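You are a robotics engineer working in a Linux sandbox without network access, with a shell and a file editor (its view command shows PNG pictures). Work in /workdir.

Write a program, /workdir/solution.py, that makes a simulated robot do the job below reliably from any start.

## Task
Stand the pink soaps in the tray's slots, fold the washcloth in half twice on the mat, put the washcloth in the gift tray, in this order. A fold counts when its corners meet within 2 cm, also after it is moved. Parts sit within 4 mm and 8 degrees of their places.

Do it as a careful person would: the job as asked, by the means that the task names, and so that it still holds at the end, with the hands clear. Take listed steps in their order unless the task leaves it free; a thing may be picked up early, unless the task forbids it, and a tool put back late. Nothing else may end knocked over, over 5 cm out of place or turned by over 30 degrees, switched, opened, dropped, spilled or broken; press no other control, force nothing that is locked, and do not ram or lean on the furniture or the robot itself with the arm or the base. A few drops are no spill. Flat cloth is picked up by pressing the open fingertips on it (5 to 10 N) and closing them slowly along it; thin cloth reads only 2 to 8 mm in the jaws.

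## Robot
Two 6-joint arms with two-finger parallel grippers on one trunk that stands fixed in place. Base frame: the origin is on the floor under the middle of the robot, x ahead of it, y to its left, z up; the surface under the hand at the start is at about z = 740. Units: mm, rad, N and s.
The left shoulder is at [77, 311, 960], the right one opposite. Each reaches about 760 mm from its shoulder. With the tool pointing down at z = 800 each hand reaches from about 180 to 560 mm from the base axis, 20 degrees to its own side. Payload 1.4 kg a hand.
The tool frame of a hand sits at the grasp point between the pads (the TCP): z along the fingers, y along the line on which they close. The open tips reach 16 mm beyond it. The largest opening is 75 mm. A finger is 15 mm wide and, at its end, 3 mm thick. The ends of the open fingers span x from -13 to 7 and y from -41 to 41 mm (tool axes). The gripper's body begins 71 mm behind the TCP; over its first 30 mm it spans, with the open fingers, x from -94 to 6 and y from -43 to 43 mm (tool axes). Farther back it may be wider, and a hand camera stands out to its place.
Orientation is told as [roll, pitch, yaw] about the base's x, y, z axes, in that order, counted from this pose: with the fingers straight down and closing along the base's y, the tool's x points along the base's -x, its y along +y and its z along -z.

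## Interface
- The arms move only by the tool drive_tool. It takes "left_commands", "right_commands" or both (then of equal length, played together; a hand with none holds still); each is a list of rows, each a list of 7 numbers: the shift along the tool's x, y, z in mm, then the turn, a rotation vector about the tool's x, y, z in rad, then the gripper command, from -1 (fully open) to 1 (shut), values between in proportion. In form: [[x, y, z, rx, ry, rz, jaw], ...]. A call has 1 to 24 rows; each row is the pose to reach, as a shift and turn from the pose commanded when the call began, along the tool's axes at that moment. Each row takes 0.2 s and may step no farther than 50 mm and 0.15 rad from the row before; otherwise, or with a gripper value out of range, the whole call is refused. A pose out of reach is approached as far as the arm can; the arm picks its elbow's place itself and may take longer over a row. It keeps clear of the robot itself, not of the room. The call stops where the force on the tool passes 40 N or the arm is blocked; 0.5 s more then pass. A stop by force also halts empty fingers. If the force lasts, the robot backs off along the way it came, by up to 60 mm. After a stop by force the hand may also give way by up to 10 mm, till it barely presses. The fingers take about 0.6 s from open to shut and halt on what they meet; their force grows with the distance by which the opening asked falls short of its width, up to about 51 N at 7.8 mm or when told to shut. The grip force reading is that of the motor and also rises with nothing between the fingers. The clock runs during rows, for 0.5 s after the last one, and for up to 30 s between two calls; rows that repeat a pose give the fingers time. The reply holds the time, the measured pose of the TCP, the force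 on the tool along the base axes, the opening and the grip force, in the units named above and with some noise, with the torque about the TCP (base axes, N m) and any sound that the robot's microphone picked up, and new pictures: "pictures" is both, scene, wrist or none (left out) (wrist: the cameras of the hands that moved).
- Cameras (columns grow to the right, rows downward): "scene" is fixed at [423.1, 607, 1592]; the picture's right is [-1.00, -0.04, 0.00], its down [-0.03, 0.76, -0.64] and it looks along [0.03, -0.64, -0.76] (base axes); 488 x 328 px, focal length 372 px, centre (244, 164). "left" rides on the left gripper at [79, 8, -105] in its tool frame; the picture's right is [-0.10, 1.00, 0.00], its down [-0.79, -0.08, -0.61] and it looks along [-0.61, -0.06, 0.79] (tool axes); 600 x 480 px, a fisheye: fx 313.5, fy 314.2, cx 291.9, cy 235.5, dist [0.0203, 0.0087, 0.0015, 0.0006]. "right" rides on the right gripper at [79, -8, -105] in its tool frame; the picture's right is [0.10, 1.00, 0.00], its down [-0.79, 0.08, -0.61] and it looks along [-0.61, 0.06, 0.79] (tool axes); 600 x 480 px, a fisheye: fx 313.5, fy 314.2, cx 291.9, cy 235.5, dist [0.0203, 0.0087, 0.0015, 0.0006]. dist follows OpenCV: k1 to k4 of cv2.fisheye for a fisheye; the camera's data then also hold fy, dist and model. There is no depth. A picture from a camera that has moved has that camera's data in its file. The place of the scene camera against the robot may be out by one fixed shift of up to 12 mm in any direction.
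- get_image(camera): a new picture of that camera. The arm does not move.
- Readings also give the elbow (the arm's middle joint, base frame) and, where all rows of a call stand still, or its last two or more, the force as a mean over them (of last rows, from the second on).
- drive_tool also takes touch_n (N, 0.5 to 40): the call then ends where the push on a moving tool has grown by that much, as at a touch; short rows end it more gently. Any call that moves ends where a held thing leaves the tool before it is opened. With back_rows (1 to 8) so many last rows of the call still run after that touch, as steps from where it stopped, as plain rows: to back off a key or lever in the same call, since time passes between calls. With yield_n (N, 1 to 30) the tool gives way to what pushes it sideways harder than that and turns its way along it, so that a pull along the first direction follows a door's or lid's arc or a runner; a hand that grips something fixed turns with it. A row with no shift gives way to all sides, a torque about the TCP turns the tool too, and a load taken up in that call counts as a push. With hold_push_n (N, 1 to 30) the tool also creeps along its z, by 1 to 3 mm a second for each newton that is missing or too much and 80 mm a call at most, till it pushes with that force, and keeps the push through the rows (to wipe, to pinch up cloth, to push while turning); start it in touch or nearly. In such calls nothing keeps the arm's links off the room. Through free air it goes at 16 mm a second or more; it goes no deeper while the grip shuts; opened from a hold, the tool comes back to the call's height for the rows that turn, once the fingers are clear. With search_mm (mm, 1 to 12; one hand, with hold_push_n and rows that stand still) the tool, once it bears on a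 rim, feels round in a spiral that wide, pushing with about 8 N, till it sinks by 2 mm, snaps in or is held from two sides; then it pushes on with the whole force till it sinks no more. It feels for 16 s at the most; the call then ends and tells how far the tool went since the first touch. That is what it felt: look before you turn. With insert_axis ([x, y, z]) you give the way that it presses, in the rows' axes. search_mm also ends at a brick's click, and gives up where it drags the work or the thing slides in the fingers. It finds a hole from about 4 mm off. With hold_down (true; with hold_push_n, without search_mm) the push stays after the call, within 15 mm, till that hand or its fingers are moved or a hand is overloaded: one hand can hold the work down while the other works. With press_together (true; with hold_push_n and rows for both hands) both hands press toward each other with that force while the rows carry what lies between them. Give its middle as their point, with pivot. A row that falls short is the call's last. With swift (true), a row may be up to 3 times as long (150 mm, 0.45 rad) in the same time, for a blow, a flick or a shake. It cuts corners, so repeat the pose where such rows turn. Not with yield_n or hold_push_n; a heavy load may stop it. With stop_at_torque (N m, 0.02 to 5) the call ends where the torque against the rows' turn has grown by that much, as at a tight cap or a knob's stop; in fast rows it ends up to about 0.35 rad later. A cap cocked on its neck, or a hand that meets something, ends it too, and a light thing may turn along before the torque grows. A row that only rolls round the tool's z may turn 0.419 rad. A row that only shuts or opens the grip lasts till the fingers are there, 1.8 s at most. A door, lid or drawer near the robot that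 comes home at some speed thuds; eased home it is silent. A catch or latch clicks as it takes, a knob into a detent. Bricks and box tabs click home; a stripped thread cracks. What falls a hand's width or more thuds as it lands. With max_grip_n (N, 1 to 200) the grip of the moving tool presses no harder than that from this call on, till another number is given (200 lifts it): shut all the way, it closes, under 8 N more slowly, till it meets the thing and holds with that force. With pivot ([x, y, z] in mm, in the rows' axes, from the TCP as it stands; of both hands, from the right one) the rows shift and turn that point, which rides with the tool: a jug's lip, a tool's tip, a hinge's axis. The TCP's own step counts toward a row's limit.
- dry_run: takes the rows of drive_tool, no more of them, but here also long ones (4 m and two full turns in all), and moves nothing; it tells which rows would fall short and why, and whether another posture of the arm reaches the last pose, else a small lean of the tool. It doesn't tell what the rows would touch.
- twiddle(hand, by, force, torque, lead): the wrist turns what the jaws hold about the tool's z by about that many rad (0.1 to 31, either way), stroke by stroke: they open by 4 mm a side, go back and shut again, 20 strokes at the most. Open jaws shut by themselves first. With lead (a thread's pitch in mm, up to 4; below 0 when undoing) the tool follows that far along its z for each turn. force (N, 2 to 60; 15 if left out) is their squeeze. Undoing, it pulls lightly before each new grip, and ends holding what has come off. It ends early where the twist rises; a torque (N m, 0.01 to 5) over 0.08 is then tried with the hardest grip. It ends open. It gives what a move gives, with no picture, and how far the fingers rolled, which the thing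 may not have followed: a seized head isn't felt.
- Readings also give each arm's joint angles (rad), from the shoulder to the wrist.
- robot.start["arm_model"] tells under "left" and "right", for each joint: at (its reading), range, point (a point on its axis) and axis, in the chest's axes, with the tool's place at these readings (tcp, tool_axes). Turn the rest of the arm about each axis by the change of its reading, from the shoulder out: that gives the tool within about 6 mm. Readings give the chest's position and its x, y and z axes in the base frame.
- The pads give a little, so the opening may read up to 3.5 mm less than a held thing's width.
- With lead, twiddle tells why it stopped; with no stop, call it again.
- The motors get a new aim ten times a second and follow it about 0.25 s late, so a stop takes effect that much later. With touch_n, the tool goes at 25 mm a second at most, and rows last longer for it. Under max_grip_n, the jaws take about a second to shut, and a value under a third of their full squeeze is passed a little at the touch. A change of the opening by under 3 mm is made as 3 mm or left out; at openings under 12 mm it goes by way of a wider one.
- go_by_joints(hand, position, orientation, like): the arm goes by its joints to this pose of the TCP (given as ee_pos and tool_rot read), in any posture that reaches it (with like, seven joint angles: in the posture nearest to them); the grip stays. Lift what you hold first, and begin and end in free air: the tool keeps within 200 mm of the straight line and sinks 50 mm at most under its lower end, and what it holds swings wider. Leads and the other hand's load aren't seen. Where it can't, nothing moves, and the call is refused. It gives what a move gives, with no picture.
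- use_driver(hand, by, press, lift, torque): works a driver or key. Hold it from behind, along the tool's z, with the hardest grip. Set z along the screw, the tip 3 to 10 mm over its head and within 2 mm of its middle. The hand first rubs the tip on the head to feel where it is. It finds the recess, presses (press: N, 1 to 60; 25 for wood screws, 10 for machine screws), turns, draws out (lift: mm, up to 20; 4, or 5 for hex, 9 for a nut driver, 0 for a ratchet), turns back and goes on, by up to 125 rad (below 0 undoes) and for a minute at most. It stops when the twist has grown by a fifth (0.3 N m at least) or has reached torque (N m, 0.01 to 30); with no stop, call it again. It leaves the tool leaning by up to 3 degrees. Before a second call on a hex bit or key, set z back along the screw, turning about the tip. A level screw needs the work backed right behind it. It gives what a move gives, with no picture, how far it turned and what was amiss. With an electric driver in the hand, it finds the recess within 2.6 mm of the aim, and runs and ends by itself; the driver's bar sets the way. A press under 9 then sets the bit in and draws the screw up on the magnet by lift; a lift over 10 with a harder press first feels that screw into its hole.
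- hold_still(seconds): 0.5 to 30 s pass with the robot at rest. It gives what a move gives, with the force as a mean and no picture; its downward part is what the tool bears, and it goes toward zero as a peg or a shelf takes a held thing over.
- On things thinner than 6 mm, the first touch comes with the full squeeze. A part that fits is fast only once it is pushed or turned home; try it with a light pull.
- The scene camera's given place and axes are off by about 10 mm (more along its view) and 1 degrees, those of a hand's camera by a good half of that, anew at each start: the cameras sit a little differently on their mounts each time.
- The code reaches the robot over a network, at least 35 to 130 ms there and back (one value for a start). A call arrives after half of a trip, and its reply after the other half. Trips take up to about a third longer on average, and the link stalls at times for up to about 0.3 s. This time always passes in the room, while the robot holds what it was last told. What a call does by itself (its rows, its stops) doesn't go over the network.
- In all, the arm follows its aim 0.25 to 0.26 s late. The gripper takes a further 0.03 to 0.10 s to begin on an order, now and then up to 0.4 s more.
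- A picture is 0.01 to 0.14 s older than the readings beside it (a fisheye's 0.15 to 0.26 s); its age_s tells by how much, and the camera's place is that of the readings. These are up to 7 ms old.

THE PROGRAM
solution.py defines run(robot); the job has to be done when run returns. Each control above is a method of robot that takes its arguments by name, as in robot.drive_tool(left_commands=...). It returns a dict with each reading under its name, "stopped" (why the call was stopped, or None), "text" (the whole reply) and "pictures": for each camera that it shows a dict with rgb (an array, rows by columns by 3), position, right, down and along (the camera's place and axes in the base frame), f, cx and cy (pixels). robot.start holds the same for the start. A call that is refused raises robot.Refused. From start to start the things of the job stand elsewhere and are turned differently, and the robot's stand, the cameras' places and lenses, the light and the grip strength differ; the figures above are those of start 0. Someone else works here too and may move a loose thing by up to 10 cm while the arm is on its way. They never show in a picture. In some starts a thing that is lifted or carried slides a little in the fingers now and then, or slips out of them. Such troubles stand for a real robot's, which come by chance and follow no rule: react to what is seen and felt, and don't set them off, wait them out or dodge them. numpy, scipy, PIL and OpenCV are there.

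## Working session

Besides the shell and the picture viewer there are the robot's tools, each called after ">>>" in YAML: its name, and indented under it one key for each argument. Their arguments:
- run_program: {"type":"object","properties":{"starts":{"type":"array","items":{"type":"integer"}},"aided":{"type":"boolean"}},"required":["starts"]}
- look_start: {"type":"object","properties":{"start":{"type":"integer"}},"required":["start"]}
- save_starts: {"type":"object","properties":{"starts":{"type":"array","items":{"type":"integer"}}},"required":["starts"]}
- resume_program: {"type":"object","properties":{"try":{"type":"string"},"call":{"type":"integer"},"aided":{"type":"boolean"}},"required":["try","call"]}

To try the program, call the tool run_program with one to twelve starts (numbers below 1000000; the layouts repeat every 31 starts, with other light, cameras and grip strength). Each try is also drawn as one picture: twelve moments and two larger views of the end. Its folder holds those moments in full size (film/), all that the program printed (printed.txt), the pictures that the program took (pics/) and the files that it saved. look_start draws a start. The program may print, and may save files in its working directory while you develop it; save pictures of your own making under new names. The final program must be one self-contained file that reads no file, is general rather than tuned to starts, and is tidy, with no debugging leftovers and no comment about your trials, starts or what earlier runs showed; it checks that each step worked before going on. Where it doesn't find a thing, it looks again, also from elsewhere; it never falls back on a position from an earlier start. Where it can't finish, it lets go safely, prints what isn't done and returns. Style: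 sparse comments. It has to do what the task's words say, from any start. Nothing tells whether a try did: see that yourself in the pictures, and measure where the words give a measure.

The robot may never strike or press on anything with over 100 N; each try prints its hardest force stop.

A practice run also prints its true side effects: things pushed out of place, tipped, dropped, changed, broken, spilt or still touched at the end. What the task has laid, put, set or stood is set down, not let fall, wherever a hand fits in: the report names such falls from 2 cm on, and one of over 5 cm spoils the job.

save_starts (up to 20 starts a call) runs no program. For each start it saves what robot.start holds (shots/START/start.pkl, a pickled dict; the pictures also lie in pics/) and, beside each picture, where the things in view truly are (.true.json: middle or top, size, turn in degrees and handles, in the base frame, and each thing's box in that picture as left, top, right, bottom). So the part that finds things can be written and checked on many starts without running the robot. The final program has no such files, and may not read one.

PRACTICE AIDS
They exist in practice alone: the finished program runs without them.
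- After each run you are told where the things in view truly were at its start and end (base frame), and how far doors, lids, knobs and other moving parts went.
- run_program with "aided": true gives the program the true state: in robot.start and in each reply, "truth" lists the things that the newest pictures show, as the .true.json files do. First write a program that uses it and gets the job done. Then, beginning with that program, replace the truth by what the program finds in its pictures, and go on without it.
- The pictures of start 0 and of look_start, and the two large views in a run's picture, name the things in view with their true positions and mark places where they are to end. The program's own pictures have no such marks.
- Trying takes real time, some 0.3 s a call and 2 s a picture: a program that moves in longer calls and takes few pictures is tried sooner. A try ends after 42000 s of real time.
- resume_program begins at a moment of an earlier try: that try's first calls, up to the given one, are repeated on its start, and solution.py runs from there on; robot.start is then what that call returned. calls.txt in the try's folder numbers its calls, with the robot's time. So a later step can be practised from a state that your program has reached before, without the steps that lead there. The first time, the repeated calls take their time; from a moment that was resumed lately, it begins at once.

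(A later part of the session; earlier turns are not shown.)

```bash
cd /workdir && cat src/f_cloth_plan.py
```

```text
# ---------------------------------------------------------------- planning the hands' ways with the cloth

LEANS = np.radians([-20, -10, 0, 10, 20, 30, 40, 46, 52])
# Cloth is set down this far short of its place, so that being dragged there draws it smooth.
RUN_UP = 60.0
DRAG_HALF = np.array([170.0, 90.0])
FIRST_FOLD_OFFSET = 5.5
# The second fold lands a little short, as its top layer can be drawn out but hardly pushed back.
SECOND_FOLD_LANDING = 98.0
# The inner layer creeps out in the second fold; set back by this much at the end that is carried, it does so at both ends alike.
END_LEDGE = 15.0
# A narrow ledge along the open side shows where the bottom layer ends.
SIDE_LEDGE = 2.0
# On the way into the tray the upper layers draw back from the corners by about this much.
RETREAT = 4.0


class Grip:
    """A way of taking cloth. The fingers are set down `opening` apart within a `tolerance`, press with `force` and shut on `layers`.

    With a tilt, the outer finger stands lower, on the mat, and sweeps the cloth's end up to the inner one.
    The hand may take so many `turns` about the vertical, and `stiffness` is the cost of twisting what it holds.
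    The stops head from the inner finger to the outer one.
    """

    def __init__(self, opening, force, tilt, layers, tolerance, release=45, bracing=0.0, turns=2, stiffness=8.0):
        self.opening, self.force, self.tilt, self.layers, self.tolerance = opening, force, tilt, layers, tolerance
        self.release, self.bracing = release, bracing
        self.turn, self.lean = np.array(list(itertools.product(np.arange(turns) * 2 * np.pi / turns, LEANS))).T
        twist, askew = np.abs(wrap(self.turn - self.turn[:, None])), np.abs(wrap(self.turn, np.pi))[:, None]
        self.change = stiffness * (3 * twist ** 2 + (self.lean - self.lean[:, None]) ** 2) + 2 * askew ** 2
        self.change[(twist > 1.7) | (askew > 0.6)] = np.inf

    def postures(self, stops):
        """For each way of holding the hand, the stops as rows of x, y, z, yaw, lean and roll."""
        x, y, z, closing = np.moveaxis(stops, -1, 0)[..., None, :]
        turn, lean = self.turn[:, None], self.lean[:, None]
        return np.stack(np.broadcast_arrays(x, y, z, closing + turn - np.pi / 2, lean, -self.tilt * np.cos(turn)), -1)

    def opened(self, row, width):
        """The row from which the fingers, at that width, shut onto the given one."""
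        if not self.tilt:
            return row
        return row + np.r_[direction(self.outward(row)) * (max(width, 8) / 2 - 4), np.sin(self.tilt) * max(width, 8) / 2, 0, 0, 0]

    @staticmethod
    def outward(row):
        return row[3] - np.sign(row[5]) * np.pi / 2

    def slide(self, arm, row):
        """How far the fingers are, sideways, from where they would shut onto a row."""
        return at_height(arm.tip - to_world(fingers_at(self.opened(row, arm.width)), FINGERTIP), 0)

    def snag(self, mat, stops):
        """From 0 to 1, how likely the outer finger is to run into the mat's edge."""
        def inset(reach):
            points = stops[..., :3] + reach * np.concatenate([direction(stops[..., 3]), 0 * stops[..., :1]], -1)
            return MAT_HALF - np.abs(to_local(mat, points)[..., :2]).max(-1)

        return np.clip(np.minimum(18 - inset(self.opening - 4), 22 + inset(4)) / 15, 0, 1) ** 2


CORNER_GRIP = Grip(50, 7, 0.1, 1, 6, bracing=0.3, turns=12, stiffness=0.12)
EDGE_GRIP = Grip(45, 7, 0.0, 1, 1.0)
END_GRIP = Grip(62, 6, 0.14, 2, 8, release=40, bracing=0.58)
STACK_GRIP = Grip(58, 7, 0.22, 4, 8, release=58, bracing=0.68)
STROKE = Grip(30, 3, 0.0, 2, 20)
TOP_GRIP = Grip(54, 10, 0.0, 3, 8, turns=12, stiffness=0.12)
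WALL_GRIP = Grip(30, 0, 0.0, 0, 2, stiffness=1000.0)


def fingers_at(rows):
    """The tool's poses with the lowest edge of the shut fingertips at these rows."""
    R = rot_z(rows[..., 3]) @ rot_x(rows[..., 5]) @ rot_y(-rows[..., 4]) @ TOOL_DOWN
    return rows[..., :3] - turned(R, FINGERTIP) + 7.5 * np.abs(R[..., 2:, 0]) * UP, R


def raised(row, by):
    return row + np.r_[by * UP, 0, 0, 0]


def in_between(rows, count=4):
    marks = np.linspace(0, len(rows) - 1, count * (len(rows) - 1) + 1)
    return np.array([np.interp(marks, np.arange(len(rows)), column) for column in rows.T]).T


class Task:
    """What one hand is to do: take the cloth and lift it through some stops, then lead it through others."""

    def __init__(self, arm, grip, take, lead):
        self.arm, self.grip, self.start = arm, grip, take[..., 0, :]
        self.take, self.lead = grip.postures(take), grip.postures(lead)
        self.take_costs, self.lead_costs = self.strain(self.take), self.strain(self.lead)

    def strain(self, rows):
        margin = self.arm.margin(fingers_at(rows)).min(-1)
        return np.where(margin > 0.06, 0.5 * self.grip.lean ** 2 + 4 * np.maximum(0.35 - margin, 0), np.inf)

    def cost(self):
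        return ((self.take_costs[..., :, None] + self.grip.change).min(-2) + self.lead_costs).min(-1)

    def routes(self, rig, things, count):
        """The easiest routes that are in reach and clear of things: cost, rows and joint angles."""
        arm, grip, found = self.arm, self.grip, []
        costs = self.take_costs[:, None] + grip.change + self.lead_costs
        for _ in range(12 * count):
            take, lead = np.unravel_index(costs.argmin(), costs.shape)
            if len(found) == count or costs[take, lead] > 6:
                break
            rows = np.vstack([self.take[take], self.lead[lead]])
            bearing = np.unwrap(heading(rows[:, :2] - arm_base(arm.side)[:2]))
            rows[:, 3] = bearing + wrap(rows[:, 3] - bearing)
            start = grip.opened(rows[0], grip.opening)
            q = arm.joints(fingers_at(np.vstack([raised(start, 70), start, in_between(rows), raised(rows[-1], 70)])))
            fine = joint_margin(q) > 0.03
            if fine.all():
                centres, radii = arm.body(q, grip.opening)
                fine = rig.room((centres + np.where(radii > 0, 0, 18)[:, None] * UP, radii), things) > 4
                fine &= rig.room((centres, radii), things, floor=0) > 4
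            if fine.all():
                found.append((costs[take, lead], rows, q))
                costs[np.ix_(grip.turn == grip.turn[take], grip.turn == grip.turn[lead])] += 0.3
            if not fine[:2].all():
                costs[take] = np.inf
            if not fine[-4:].all():
                costs[:, lead] = np.inf
            costs[take, lead] = np.inf
        return found


def joint_cost(tasks):
    """The cost of two hands' tasks, with what it costs where one hand is in the other arm's way."""
    cost = sum(task.cost() for task in tasks)
    for mine, other in (tasks, tasks[::-1]):
        base = arm_base(other.arm.side)[:2]
        for rows in ("take", "lead"):
            hand, reach = (getattr(task, rows)[..., 0, :, :2] - base for task in (mine, other))
            along = np.clip((hand * reach).sum(-1) / (reach * reach).sum(-1), 0, 1)
            cost = cost + np.maximum(190 - norm(hand - along[..., None] * reach).min(-1), 0) / 40
    return cost


def plan_tasks(rig, tasks, things):
    """The easiest routes for one hand or for two at once: their cost and each arm's rows; None if there are none."""
    choices = [task.routes(rig, things, 1 if len(tasks) == 1 else 8) for task in tasks]
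    for choice in sorted(itertools.product(*choices), key=lambda routes: sum(route[0] for route in routes)):
        joints = {task.arm: route[2] for task, route in zip(tasks, choice)}
        if rig.gap({**rig.rests, **joints}).min() > 30:
            return sum(route[0] for route in choice), {task.arm: route[1] for task, route in zip(tasks, choice)}
    return None


def cheapest(count, options, costs):
    order = np.argsort(costs)[:count]
    return options[order], costs[order]


def best_plan(rig, options, costs, tasks_for, things, tries=25):
    """Of the cheapest options, the first that the hands can carry out: its cost, itself and their rows; None if none."""
    for index in np.argsort(costs)[:tries]:
        plan = plan_tasks(rig, tasks_for(options[index]), things) if np.isfinite(costs[index]) else None
        if plan:
            note('  plan', getattr(options[index], 'name', options[index]), 'cost', costs[index], plan[0], [(a.name, np.degrees(r[[0, -1], 3:5]).round().tolist()) for a, r in plan[1].items()])  #dev
            return costs[index], options[index], plan[1]
    return None


def corner_stops(corner, lift):
    place, inward, _ = corner
    return placed([*place[:2], inward, 1], [[30, 0, 0, np.pi], [30, 0, lift, np.pi]], place[2])


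def spreading(arm, corner, flat, hand):
    """A corner's way while the cloth is hung up by two and laid out along the frame's x axis.

    The cloth turns over unless the frame is of the given hand.
    """
    way = [(-RUN_UP - 140, 116, 275), (-RUN_UP - 115, 116, 225), (-RUN_UP - 35, 116, 150), (20, 118, 75), (115, 122, 28), (115, 122, 12)]
    lead = placed(flat, [(x, arm.side * y, z, arm.side * np.pi / 4) for x, y, z in way])
    lead[..., 3] += np.pi * (np.asarray(flat)[..., 3:] != hand)
    return Task(arm, CORNER_GRIP, corner_stops(corner, 110), lead)


def dragging(arm, grip, corner, frame, lift):
    """The way of a part of the cloth by which one hand draws the rest along the frame's x axis."""
    way = [(DRAG_HALF[0] - 20 - lift, lift), (DRAG_HALF[0] - 10 - 0.5 * lift, 0.5 * lift), (DRAG_HALF[0], 14)]
    return Task(arm, grip, corner_stops(corner, min(lift, 110)), placed(frame, [(x, 0, z, 0) for x, z in way]))


def first_fold(arm, flat, half):
    """Lifted by the ends of its middle line, the cloth hangs doubled; it is laid along the frame's x axis."""
    x, y = -FIRST_FOLD_OFFSET, arm.side * (CLOTH_HALF - 18)
    take = placed(flat, [(x, y, 0, 0), (x, y, 150, 0)])
    way = [(-125, 150), (-110, 122), (-55, 85), (5, 46), (54, 12)]
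    return Task(arm, EDGE_GRIP, take, placed(half, [(along, y, z, 0) for along, z in way]))


def second_fold(arm, half, farther=0.0):
    """The end on the frame's y axis is carried over in an arc onto the other."""
    arc = [(4 + 86 * np.cos(t), 86 * np.sin(t)) for t in np.radians([25, 55, 90, 125, 150])]
    stops = placed(half, [(-8, y, z, np.pi / 2) for y, z in [(CLOTH_HALF - 44, 0)] + arc + [(-SECOND_FOLD_LANDING - farther, 26)]])
    return Task(arm, END_GRIP, stops[..., :2, :], stops[..., 2:, :])


def trailing(first, last, behind=70.0):
    """Stops from one to another along which what trails the fingers follows them smoothly, and the cost of its bends."""
    first, last = (stop[..., None, :] for stop in np.broadcast_arrays(first, last))
    (a, u), (b, v) = ((stop[..., :2] - behind * direction(stop[..., 3]), direction(stop[..., 3])) for stop in (first, last))
    t, span = np.linspace(0, 1, 8)[:, None], norm(b - a)[..., None]
    points = a + (3 - 2 * t) * t ** 2 * (b - a) + span * t * (1 - t) * ((1 - t) * u - t * v)
    tangents = unit(6 * t * (1 - t) * (b - a) + span * ((1 - t) * (1 - 3 * t) * u - t * (2 - 3 * t) * v))
    stops = np.concatenate([points + behind * tangents, first[..., 2:3] + t * (last - first)[..., 2:3], heading(tangents)[..., None]], -1)
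    return stops, 3.5 * (wrap(np.diff(heading(tangents))) ** 2).sum(-1)


def stowing_stops(quarter, bed, tray):
    take = placed(quarter, [(0, y, height, np.pi / 2) for y, height in ((29, 0), (29, 22), (31, 64))])
    way = (-45, 61), (0, 44), (34, 26), (43, 16), (43, 9)
    return take, placed(bed, [(0, y, height, np.pi / 2) for y, height in way], tray[0][2] + TRAY_FLOOR)


def stowing_cost(arm, quarter, bed, tray):
    take, lead = stowing_stops(quarter, bed, tray)
    over_soaps = direction(lead[..., 0, 3]) @ tray[1][:2, 0] < -0.5
    return Task(arm, STACK_GRIP, take, lead).cost() + trailing(take[..., -1, :], lead[..., 0, :])[1] + over_soaps


def into_tray(arm, quarter, bed, tray):
    """The stack is drawn by its closed end over the rim or the soaps into the tray. Its layers would part if it hung."""
    take, lead = stowing_stops(quarter, bed, tray)
    way = trailing(take[-1], lead[0])[0][1:-1]
    x, y, _ = to_local(tray, way[:, :3]).T
    way[:, 2] += np.interp(box_distance(x - SLOT_X, y, [SLOT_HALF[0], BED_HALF[1]]), [55, 90], [28, 0])
    return Task(arm, STACK_GRIP, take, np.vstack([way, lead]))
```

```bash
cd /workdir && cat src/g_cloth.py
```

```text
# ---------------------------------------------------------------- the cloth

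class Washcloth:
    """Spreads the washcloth, folds it twice and lays it in the tray."""

    def __init__(self, rig, soaps):
        self.rig, self.soaps = rig, soaps
        self.random = np.random.default_rng(0)
        self.folds, self.frame, self.floor = 0, None, MAT_Z
        self.bottom_corner = self.bottom_offset = None
        self.released, self.dead_ends, self.surprises, self.restarts = [], [], 0, 0

    def run(self):
        for _ in range(60):
            try:
                if self.advance():
                    return
                self.surprises = 0
            except Surprise as surprise:
                note('SURPRISE', surprise)  #dev
                self.surprises += 1
                self.rig.draw_back()
                if self.surprises > 7:
                    raise Trouble(str(surprise))
        raise Trouble("the washcloth could not be folded neatly")

    def advance(self):
        """Look at the cloth and do the next thing that it needs; True if it needs nothing more."""
        _T['frame'] = self.frame  #dev
        self.soaps.check_tray()
        near = None if self.frame is None else self.frame[:2]
        outline = self.look(near, (190, 150, 105)[self.folds], self.floor + 3 + self.folds * LAYER / 2)
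        if self.folds:
            half = (HALF, QUARTER)[self.folds - 1]
            frame, off = outline.folded_frame(self.frame, half, range(self.folds))
            sound = np.abs(off).max() < 25 and norm(frame[:2] - near) < 45 and self.surprises < 3
            if sound and self.folds == 1 and (aligned := self.align(moved(frame, across=(off[1] - off[3]) / 2))):
                self.fold_again(*aligned)
            elif not sound or self.folds == 1 or self.tidy(frame) > self.allowed_spread():
                self.unfold(frame, half, outline)
            elif self.floor == MAT_Z:
                self.stow(frame, outline)
            elif self.lies_in_tray(outline):
                return True
            else:
                self.unfold(frame, half, outline)
        else:
            flat = None if self.frame is None or self.surprises > 2 else outline.flat_frame(self.frame)
            if flat is None or not self.fold(flat, outline):
                self.spread(outline)
        return False

    def allowed_spread(self):
        return min(18 + 0.5 * self.restarts, 19.5)

    def lies_in_tray(self, outline):
        local = to_local(self.soaps.tray, np.insert(outline.contour, 2, self.floor, axis=1))
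        return box_distance(local[:, 0] - BED_X, local[:, 1], BED_HALF).max() < 8

    def spread(self, outline):
        """Lay the cloth out by two corners; where no two promise well, draw it out by one."""
        corners = [(place, inward, doubt + 0.8 * sum(norm(held - place[:2]) < 70 for held in self.released)) for place, inward, doubt in outline.corners()
                   if to_local(self.rig.mat, place)[0] > BENCH_FRONT + 4]
        pairs = sorted(((a[2] + b[2], [a, b]) for a, b in itertools.combinations(corners, 2) if 110 < norm(a[0] - b[0]) < 295), key=lambda pair: pair[0])
        plans, (frames, costs) = [], self.flat_places()
        for doubt, pair in pairs[:5]:
            if doubt < 5 and not any(cost < doubt for cost, _ in plans):
                plan = self.plan_spreading(pair, outline, frames, costs - costs[0])
                plans += [(doubt + 0.3 * plan[0], plan)] if plan else []
        if plans:
            plan = min(plans, key=lambda plan: plan[0])[1]
        else:
            ways = itertools.product(sorted(corners, key=lambda corner: corner[2]), (290, 200))
            plan = next(filter(None, (self.plan_dragging(CORNER_GRIP, corner, outline, frames[0, :2], lift) for corner, lift in ways)), None)
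        if plan is None:
            raise Surprise("the washcloth has no corner that a hand can take")
        note('SPREAD' if plans else 'DRAG', [r[0, :2] for r in plan[2].values()])  #dev
        self.handle(CORNER_GRIP, plan[2], outline)
        self.frame, self.released = plan[1][:4], self.released[-4:] + [rows[-1, :2] for rows in plan[2].values()]

    def unfold(self, frame, half, outline):
        """Take the top layer of the folded cloth by its corner and draw it out on the mat."""
        if _T.get('no redo'): raise Trouble('would unfold')  #dev
        corner = spots(frame, [18, 10] - half, self.floor + (2 * self.folds - 1) * LAYER - 4), frame[2] + frame[3] * np.pi / 2, 0
        plan = self.plan_dragging(TOP_GRIP, corner, outline, self.flat_places()[0][0, :2], 260)
        self.folds, self.floor, self.released, self.restarts = 0, MAT_Z, [], self.restarts + 1
        if plan is None:
            raise Surprise("the folded washcloth is out of reach")
        note('UNFOLD')  #dev
        self.handle(TOP_GRIP, plan[2], outline)
        self.frame = plan[1][:4]

    def fold(self, flat, outline):
        """Fold the flat cloth along its middle; False if the hands can't get at it."""
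        _T['frame'] = flat; note('FLAT', cloth_truth(self.rig))  #dev
        plan = self.plan_first_fold(flat)
        if plan:
            _T['frame'] = plan[1][4:8]; note('FOLD 1', plan[1][8], cloth_truth(self.rig))  #dev
            self.handle(EDGE_GRIP, plan[2], outline)
            self.folds, self.frame = 1, moved(plan[1][:4], hand=plan[1][8])
        else:
            self.dead_ends.append(flat)
        return bool(plan)

    def close_view(self, frame, corner, z, slant=0.0):
        """A view of a corner of the cloth from above, or slanting from the side that faces the frame's -x."""
        place, reach = spots(frame, corner, z), 48 if slant else 75
        around = spots(frame, corner + np.sign(corner) * [[18, 18], [15, -reach], [-reach, 15], [-45, -reach], [-reach, -45]], z)
        view = self.rig.look_from(self.rig.nearer_arm(place), place, unit(at_height(-slant * direction(frame[2]), 1)), around)
        keep_views('corner', [view], frame, corner, z, true_corners(self.rig))  #dev
        return view

    def corners_at(self, quarter):
        """Where in its frame the corners of the twice folded cloth are: the top one, the bottom one and those that stand out the most."""
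        z, corner = self.floor + 3 * LAYER, -QUARTER
        view = self.close_view(quarter, corner, z)
        top, (side, end) = corner_layers(view, quarter, corner, z)[0], (edge_end(view, quarter, corner, z - LAYER, k) for k in (0, 1))
        if self.floor == MAT_Z:
            self.bottom_offset = in_frame(quarter, self.bottom_corner) - end
        bottom = end + self.bottom_offset
        note('  seen', *[np.round(c, 1) for c in (top, bottom, side, end)], true_near(self.rig, quarter, corner))  #dev
        return np.array([top, bottom, side, end])

    def layers(self, half):
        """Where in the frame of the once folded cloth the corners of its top layer are, and those of the bottom one."""
        z, tops, bottoms = MAT_Z + 1.5 * LAYER, [], []
        for corner in HALF * [[-1, 1], [-1, -1]]:
            view = self.close_view(half, corner, z)
            top, bottom = corner_layers(view, half, corner, z)
            side_ledge, end_ledge = (bottom - top) * np.sign(corner)
            if side_ledge < 2.5 and end_ledge > 5:
                bottom[0] = edge_end(view, half, corner, z - LAYER, 1)[0]
            elif side_ledge < 2.5:
                bottom[0] = edge_end(self.close_view(half, corner, MAT_Z + 2, 1.0), half, corner, MAT_Z + 2, 0)[0]
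            note('  seen', top.round(1), bottom.round(1), 'ledges %.1f %.1f' % (side_ledge, end_ledge), true_near(self.rig, half, corner))  #dev
            tops.append(top)
            bottoms.append(bottom)
        tops, bottoms = np.array(tops), np.array(bottoms)
        bottoms[:, 1] = tops[:, 1] + (bottoms - tops)[:, 1].sum()
        self.bottom_corner = spots(half, [bottoms[1, 0], bottoms[:, 1].mean() - CLOTH_HALF], MAT_Z)[:2]
        return tops, bottoms

    def align(self, half):
        """Stroke the top layer into the place that it needs for the second fold.

        Gives the cloth's frame and how much farther than usual its end has to be carried; None if it stays askew.
        """
        _T['frame'] = half; note('HALF', half, cloth_truth(self.rig))  #dev
        for strokes_left in range(5, -1, -1):
            top, bottom = self.layers(half)
            misses = bottom + [SIDE_LEDGE, -END_LEDGE] - top
            lengthwise, sidewise = misses[0, 1], misses[:, 0]
            if abs(lengthwise) < 3.5 and np.abs(sidewise).max() < 6.5 or np.abs(misses).max() > 32 or not strokes_left:
                break
            end = int(lengthwise < 0) if abs(lengthwise) > 3.5 else np.abs(sidewise).argmax()
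            shift = np.array([min(sidewise[end], 0) if abs(lengthwise) > 3.5 else sidewise[end], lengthwise])
            places = np.c_[np.full(24, 25 if shift[0] > 0 else -20), np.linspace(92 - 184 * end, 0, 24)]
            on_mat = np.abs(to_local(self.rig.mat, spots(half, places, MAT_Z))[:, :2]).max(1) < MAT_HALF - 35
            self.stroke(half, places[on_mat.argmax()], 1.15 * shift + 5 * unit(shift), MAT_Z + 2 * LAYER)
        if abs(lengthwise) > 7 or np.abs(sidewise).max() > 11:
            return None
        edge = (top + bottom)[:, 0] / 2
        frame = moved(half, edge.mean() + HALF[0], bottom[0, 1] - HALF[1], (edge[1] - edge[0]) / (2 * CLOTH_HALF))
        return frame, lengthwise

    def fold_again(self, half, farther):
        plan = best_plan(self.rig, self.rig.arms, self.finishing_costs(half[None]).ravel(), lambda arm: [second_fold(arm, half, farther)], self.soaps.solids())
        if plan is None:
            raise Surprise("the folded washcloth is out of reach")
        _T['frame'] = half; note('FOLD 2', half, farther, cloth_truth(self.rig))  #dev
        self.handle(END_GRIP, plan[2], None)
        self.folds, self.frame = 2, moved(half, across=-CLOTH_HALF / 2)

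    def tidy(self, quarter):
        """Stroke the top layer of the twice folded cloth toward the corners under it; how far apart the corners are then."""
        _T['frame'] = quarter; note('QUARTER' if self.floor == MAT_Z else 'IN TRAY', quarter, cloth_truth(self.rig))  #dev
        for strokes_left in range(3, -1, -1):
            corners = self.corners_at(quarter)
            spread = norm(corners - corners[:, None]).max()
            shift = np.array([corners[1:3, 0].mean(), corners[1, 1] - RETREAT / 2]) - corners[0]
            note('  spread %.1f' % spread)  #dev
            if spread < (14 if self.floor == MAT_Z else 16) or not 4 < norm(shift) < 35 or not strokes_left:
                return spread
            self.stroke(quarter, 22 * unit(shift) - 8, 1.1 * shift + 4 * unit(shift), self.floor + 3.5 * LAYER)

    def stow(self, quarter, outline):
        self.soaps.inspect_tray()
        arm, (beds, askew) = self.rig.right, self.beds(quarter[3])
        costs = stowing_cost(arm, quarter, beds, self.soaps.tray) + askew
        plan = best_plan(self.rig, beds, costs, lambda bed: [into_tray(arm, quarter, bed, self.soaps.tray)], self.soaps.solids())
        if plan is None:
            raise Surprise("the folded washcloth can't be brought to the tray")
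        _T['frame'] = quarter; note('STOW', cloth_truth(self.rig))  #dev
        self.handle(STACK_GRIP, plan[2], outline)
        self.frame, self.floor = plan[1], self.bed_z()
        self.bottom_offset[1] = max(self.bottom_offset[1] - RETREAT, 0)

    def look(self, near, radius, z):
        """The cloth's outline; it is sought within a radius of a place, then wherever it seems to be."""
        rig = self.rig
        for attempt in range(4):
            if near is None or attempt == 2:
                rig.park(*rig.arms)
                near = Outline([rig.scene_view()], rig.mat[0], z).centre
            views = rig.look(rig.nearer_arm(near), at_height(near, z), 170 + radius, 3, radius)
            outline = Outline(views, near, z)
            keep_views('cloth', views, near, z, truth('washcloth'), rig.mat, self.soaps.tray)  #dev
            note('look', outline.centre, int(outline.area), outline.whole, np.array([c[2] for c in outline.corners()][:5]), cloth_truth(rig))  #dev
            snap_outline(outline, views)  #dev
            if outline.whole:
                break
            near, radius = outline.centre, min(radius + 40, 220)
        return outline

    def places(self, half, elbow_room, reach, step=20):
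        """Frames on and about the mat in which a rectangle has room; how cramped it is in each, and how far off the mat."""
        rig, span = self.rig, np.arange(-reach, reach + 1, step)
        x, y, turn = np.array(list(itertools.product(span, span, np.arange(24) * np.pi / 12))).T
        frames = np.c_[to_world(rig.mat, np.c_[x, y, 0 * x])[:, :2], turn + heading(rig.mat[1][:, 0]), np.ones(len(x))]
        x, y, _ = np.moveaxis(to_local(rig.mat, placed(frames, rim(half, 300, 0)[0])[..., :3]), -1, 0)
        off_mat = np.maximum(np.maximum(np.abs(x), np.abs(y)) - MAT_HALF, 0).max(-1)
        points = placed(frames, np.vstack([rim(half + elbow_room, 30, 0)[0], np.zeros(4)]), MAT_Z + 8)[..., :3]
        gaps = [thing.gap(points).min(-1) for thing in (tray_box(self.soaps.tray), self.soaps.bystanders)]
        room = np.min(gaps + [x.min(-1) - BENCH_FRONT + 5, y.min(-1) - BENCH_RIGHT], axis=0)
        return frames[room > 5], np.maximum(25 - room[room > 5], 0) / 12, off_mat[room > 5]

    def flat_places(self):
        """The best frames to lay the cloth out in for the first fold, and their costs."""
        frames, cramped, off_mat = self.places(FLAT, np.array([15, 20]), 160)
        failures = sum((norm(frames[:, :2] - flat[:2]) < 30) & (np.abs(wrap(frames[:, 2] - flat[2], np.pi / 2)) < 0.2) for flat in self.dead_ends)
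        frames, costs = cheapest(1200, frames, cramped + off_mat / 50 + 1.5 * failures)
        frames, costs = np.vstack([frames, moved(frames, hand=-1)]), np.tile(costs, 2)
        return cheapest(300, frames, costs + joint_cost([first_fold(arm, frames, frames) for arm in self.rig.arms]))

    def plan_spreading(self, corners, outline, frames, costs):
        """Lay the cloth out by two corners in one of some frames."""
        def tasks(flat, order):
            pair = corners[::order]
            hand = np.sign(wrap(heading(outline.centre - pair[1][0][:2]) - heading(pair[0][0] - pair[1][0])))
            return [spreading(arm, corner, flat, hand) for arm, corner in zip(self.rig.arms, pair)]

        options, totals = [], []
        for order in (1, -1):
            edge = heading(order * (corners[0][0] - corners[1][0]))
            swing = np.abs(wrap(edge - frames[:, 2] - frames[:, 3] * np.pi / 2))
            options.append(np.c_[frames, np.full(len(frames), order)])
            totals.append(costs + joint_cost(tasks(frames, order)) + np.where(swing < 2, 0.2 * swing, np.inf))
        return best_plan(self.rig, np.vstack(options), np.concatenate(totals), lambda o: tasks(o[:4], int(o[4])), self.soaps.solids())

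    def plan_dragging(self, grip, corner, outline, goal, lift):
        """Draw the cloth by one corner till it lies about a goal."""
        frames, cramped, _ = self.places(DRAG_HALF, 15, 160)
        away = np.abs(wrap(frames[:, 2] - heading(corner[0][:2] - outline.centre)))
        frames, costs = cheapest(300, frames, cramped + norm(frames[:, :2] - goal) / 40 + 0.6 * away + self.random.uniform(0, 0.5, len(frames)))
        options = np.vstack([np.c_[frames, np.full(len(frames), i)] for i in (0, 1)])
        costs = np.concatenate([costs + dragging(arm, grip, corner, frames, lift).cost() for arm in self.rig.arms])
        return best_plan(self.rig, options, costs, lambda o: [dragging(self.rig.arms[int(o[4])], grip, corner, o[:4], lift)], self.soaps.solids())

    def beds(self, hand):
        """The frames in which the folded cloth fits into the tray."""
        tray = self.soaps.tray
        centre = to_world(tray, [BED_X, 0, 0])[:2]
        askew = np.tile([0, -0.12, 0.12], 4)
        turns = heading(tray[1][:, 0]) + np.repeat(np.arange(4), 3) * np.pi / 2 + askew
        return np.array([[*centre, turn, hand] for turn in turns]), 4 * np.abs(askew)

    def bed_z(self):
        return self.soaps.tray[0][2] + TRAY_FLOOR

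    def finishing_costs(self, halves):
        """What it costs to make the second fold in these frames with each arm, and to put the cloth in the tray."""
        rig, costs = self.rig, np.zeros(len(halves))
        for hand in (-1, 1):
            some = halves[:, 3] == hand
            if some.any():
                beds, askew = self.beds(hand)
                quarters = moved(halves[some], across=-CLOTH_HALF / 2)
                costs[some] = (stowing_cost(rig.right, quarters[:, None], beds, self.soaps.tray) + askew).min(-1)
        tasks = [second_fold(arm, halves) for arm in rig.arms]
        return np.array([costs + task.cost() + 7 * END_GRIP.snag(rig.mat, task.start) for task in tasks])

    def plan_first_fold(self, middle):
        """The options are the frame to lay the cloth in, the one to take it in and the end to carry afterwards."""
        def tasks(half, flat):
            return [first_fold(arm, flat, half) for arm in self.rig.arms]

        frames, cramped, off_mat = self.places(HALF, np.array([10, 30]), 120, 13)
        frames, costs = cheapest(1500, frames, cramped + (off_mat / 25) ** 2 + norm(frames[:, :2] - middle[:2]) / 300)
        finish = {hand: self.finishing_costs(moved(frames, hand=hand)).min(0) for hand in (1, -1)}
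        options, totals = [], []
        for turn, hand in itertools.product(np.arange(4) * np.pi / 2, (1, -1)):
            flat, halves = moved(middle, turn=turn, hand=hand * middle[3]), moved(frames, hand=hand)
            swing = np.abs(wrap(halves[:, 2] - flat[2]))
            cost = costs + joint_cost(tasks(halves, flat)) + np.where(swing < 1, 0.5 * swing, np.inf) + abs(np.sin(turn))
            for end in (1, -1):
                options.append(np.c_[halves, np.tile([*flat, end], (len(halves), 1))])
                totals.append(cost + finish[hand * end])
        return best_plan(self.rig, np.vstack(options), np.concatenate(totals), lambda o: tasks(o[:4], o[4:8]), self.soaps.solids())

    def press(self, grip, routes, outline):
        """Press the open fingers on the cloth at the start of their routes; how far off the hands were aimed for that."""
        rig, arms = self.rig, list(routes)
        offsets = {arm: np.zeros(3) for arm in arms}

        def poses(height):
            return {arm: shifted(fingers_at(grip.opened(routes[arm][0], grip.opening)), offsets[arm] + height * UP) for arm in arms}

        rig.park(*[arm for arm in rig.arms if arm not in routes])
        rig.swing({arm: arm.joints(pose) for arm, pose in poses(70).items()}, {arm: grip.opening for arm in arms})
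        if outline and not all(outline.agrees_with(rig.view(arm)) for arm in arms):
            raise Surprise("the washcloth is no longer where it was")
        for attempt in range(3):
            rig.settle(poses(10 + LAYER * grip.layers), min(grip.tolerance, 3))
            rig.follow({arm: [pose] for arm, pose in poses(2).items()}, 12)
            rig.stay(arms, 2, pushes={arm: -grip.force * UP for arm in arms}, max_grip_n=200)
            slides = {arm: grip.slide(arm, routes[arm][0]) for arm in arms}
            note('pressed', *[np.r_[slides[arm][:2], arm.tip[2] - MAT_Z, arm.force[2]].round(1) for arm in arms])  #dev
            if attempt == 2 or max(map(norm, slides.values())) < grip.tolerance:
                break
            rig.follow({arm: [pose] for arm, pose in poses(8 + LAYER * grip.layers).items()}, 12, pushes={arm: np.zeros(3) for arm in arms})
            offsets = {arm: offsets[arm] - (0.9, 0.6)[attempt] * slides[arm] for arm in arms}
        return offsets

    def shut(self, grip, routes, offsets):
        """Shut the pressed fingers. In a sweep the hands lean into it and go ahead of the jaws, so that the inner fingers stay put."""
        rig, arms = self.rig, list(routes)
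        width = grip.opening
        for _ in range(4):
            widths = np.r_[width, np.arange(width, 12, -7.0), 0, 0]
            paths = {arm: [arm.joints(shifted(fingers_at(grip.opened(routes[arm][0], w)), offsets[arm]), arm.way[0]) for w in np.r_[width, widths[2:], 0]] for arm in arms}
            pushes = {arm: [-grip.force * at_height(grip.bracing * direction(grip.outward(routes[arm][0])), 1)] * len(widths) for arm in arms}
            if rig.play(paths, {arm: widths for arm in arms}, pushes):
                break
            note('  widths', *[arm.width for arm in arms])  #dev
            width = min(arm.width for arm in arms)
        note('shut', *[(arm.width, grip.slide(arm, routes[arm][0])[:2]) for arm in arms], cloth_truth(rig))  #dev
        jammed = [arm for arm in arms if arm.width > 8 + 4 * grip.layers]
        if jammed:
            rig.follow({arm: [shifted(arm.target, 6 * UP)] * 3 for arm in jammed}, 3, pushes={arm: np.zeros(3) for arm in jammed})
            note('JAMMED', *[arm.width for arm in arms])  #dev
        if min(arm.width for arm in arms) < 1.8:
            self.let_go(grip, {arm: rows[:1] for arm, rows in routes.items()})
            raise Surprise("the fingers missed the washcloth")

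    def stroke(self, frame, place, shift, z):
        """Draw the top layer along with the fingertips, by a shift through a place in a frame."""
        rig = self.rig
        closings = heading(shift) + np.arange(4) * np.pi / 4
        stops = np.array([placed(frame, [[*(place + share * shift), 0, closing] for share in (-0.5, 0.5)], z - 4) for closing in closings])
        tasks = [Task(arm, STROKE, own[:1], own[1:]) for arm in rig.arms for own in stops]
        costs = [task.cost() + norm(task.start[:2] - arm_base(task.arm.side)[:2]) / 500 for task in tasks]
        plan = best_plan(rig, tasks, costs, lambda task: [task], self.soaps.solids())
        if plan is None:
            raise Surprise("the folded washcloth is out of reach")
        arm, routes = plan[1].arm, plan[2]
        self.press(STROKE, routes, None)
        along = unit(routes[arm][1, :3] - routes[arm][0, :3])
        goal = arm.tip + norm(shift) * along
        for gain in (1.0, 0.8, 0.6, 0.6):
            if (goal - arm.tip) @ along > 1.5:
                rig.follow({arm: [shifted(arm.target, gain * at_height(goal - arm.tip, 0))]}, 6)
        note('stroked', place.round(), shift.round(), 'short', in_frame(frame, goal[:2]) - in_frame(frame, arm.tip[:2]), 'z', arm.tip[2] - MAT_Z, arm.force, cloth_truth(rig))  #dev
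        rig.follow({arm: [shifted(arm.pose, 70 * UP)]}, 15, pushes={arm: np.zeros(3)})

    def lead(self, routes, step=20.0):
        """Follow the routes to their ends, whether or not the cloth keeps up."""
        rig = self.rig
        rig.stay(list(routes), 1, pushes={arm: np.zeros(3) for arm in routes})
        ahead = {arm: in_between(rows, 3)[1:] for arm, rows in routes.items()}
        for _ in range(4):
            if rig.follow({arm: zip(*fingers_at(rows)) for arm, rows in ahead.items()}, step):
                break
            reached = np.argmin(sum(norm(rows[:, :3] - arm.tip) for arm, rows in ahead.items()))
            ahead = {arm: rows[min(reached + 1, len(rows) - 1):] for arm, rows in ahead.items()}
        note('led', *[(arm.width, arm.tip - routes[arm][-1, :3]) for arm in routes], cloth_truth(rig))  #dev

    def let_go(self, grip, routes):
        """Open the fingers at the ends of their routes; an inner finger that stands on the cloth doesn't drag it."""
        rig, arms = self.rig, list(routes)
        if grip is STACK_GRIP:
            widths, heights = np.array([(14, 0), (21, 0), (28, 0), (35, 0), (35, 0), (42, 9), (50, 18), (58, 27), (58, 50), (58, 70)]).T
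            paths = {arm: [arm.joints(fingers_at(raised(grip.opened(rows[-1], width), height)), arm.way[0]) for width, height in zip(widths, heights)]
                     for arm, rows in routes.items()}
            rig.play(paths, {arm: np.r_[0, widths[:-1]] for arm in arms}, {arm: np.zeros(3) for arm in arms})
        else:
            rig.stay(arms, 3, {arm: [grip.release] * 3 for arm in arms}, {arm: np.zeros(3) for arm in arms})
            rig.follow({arm: [shifted(arm.target, 70 * UP)] for arm in arms})

    def handle(self, grip, routes, outline):
        self.shut(grip, routes, self.press(grip, routes, outline))
        self.lead(routes)
        self.let_go(grip, routes)
```

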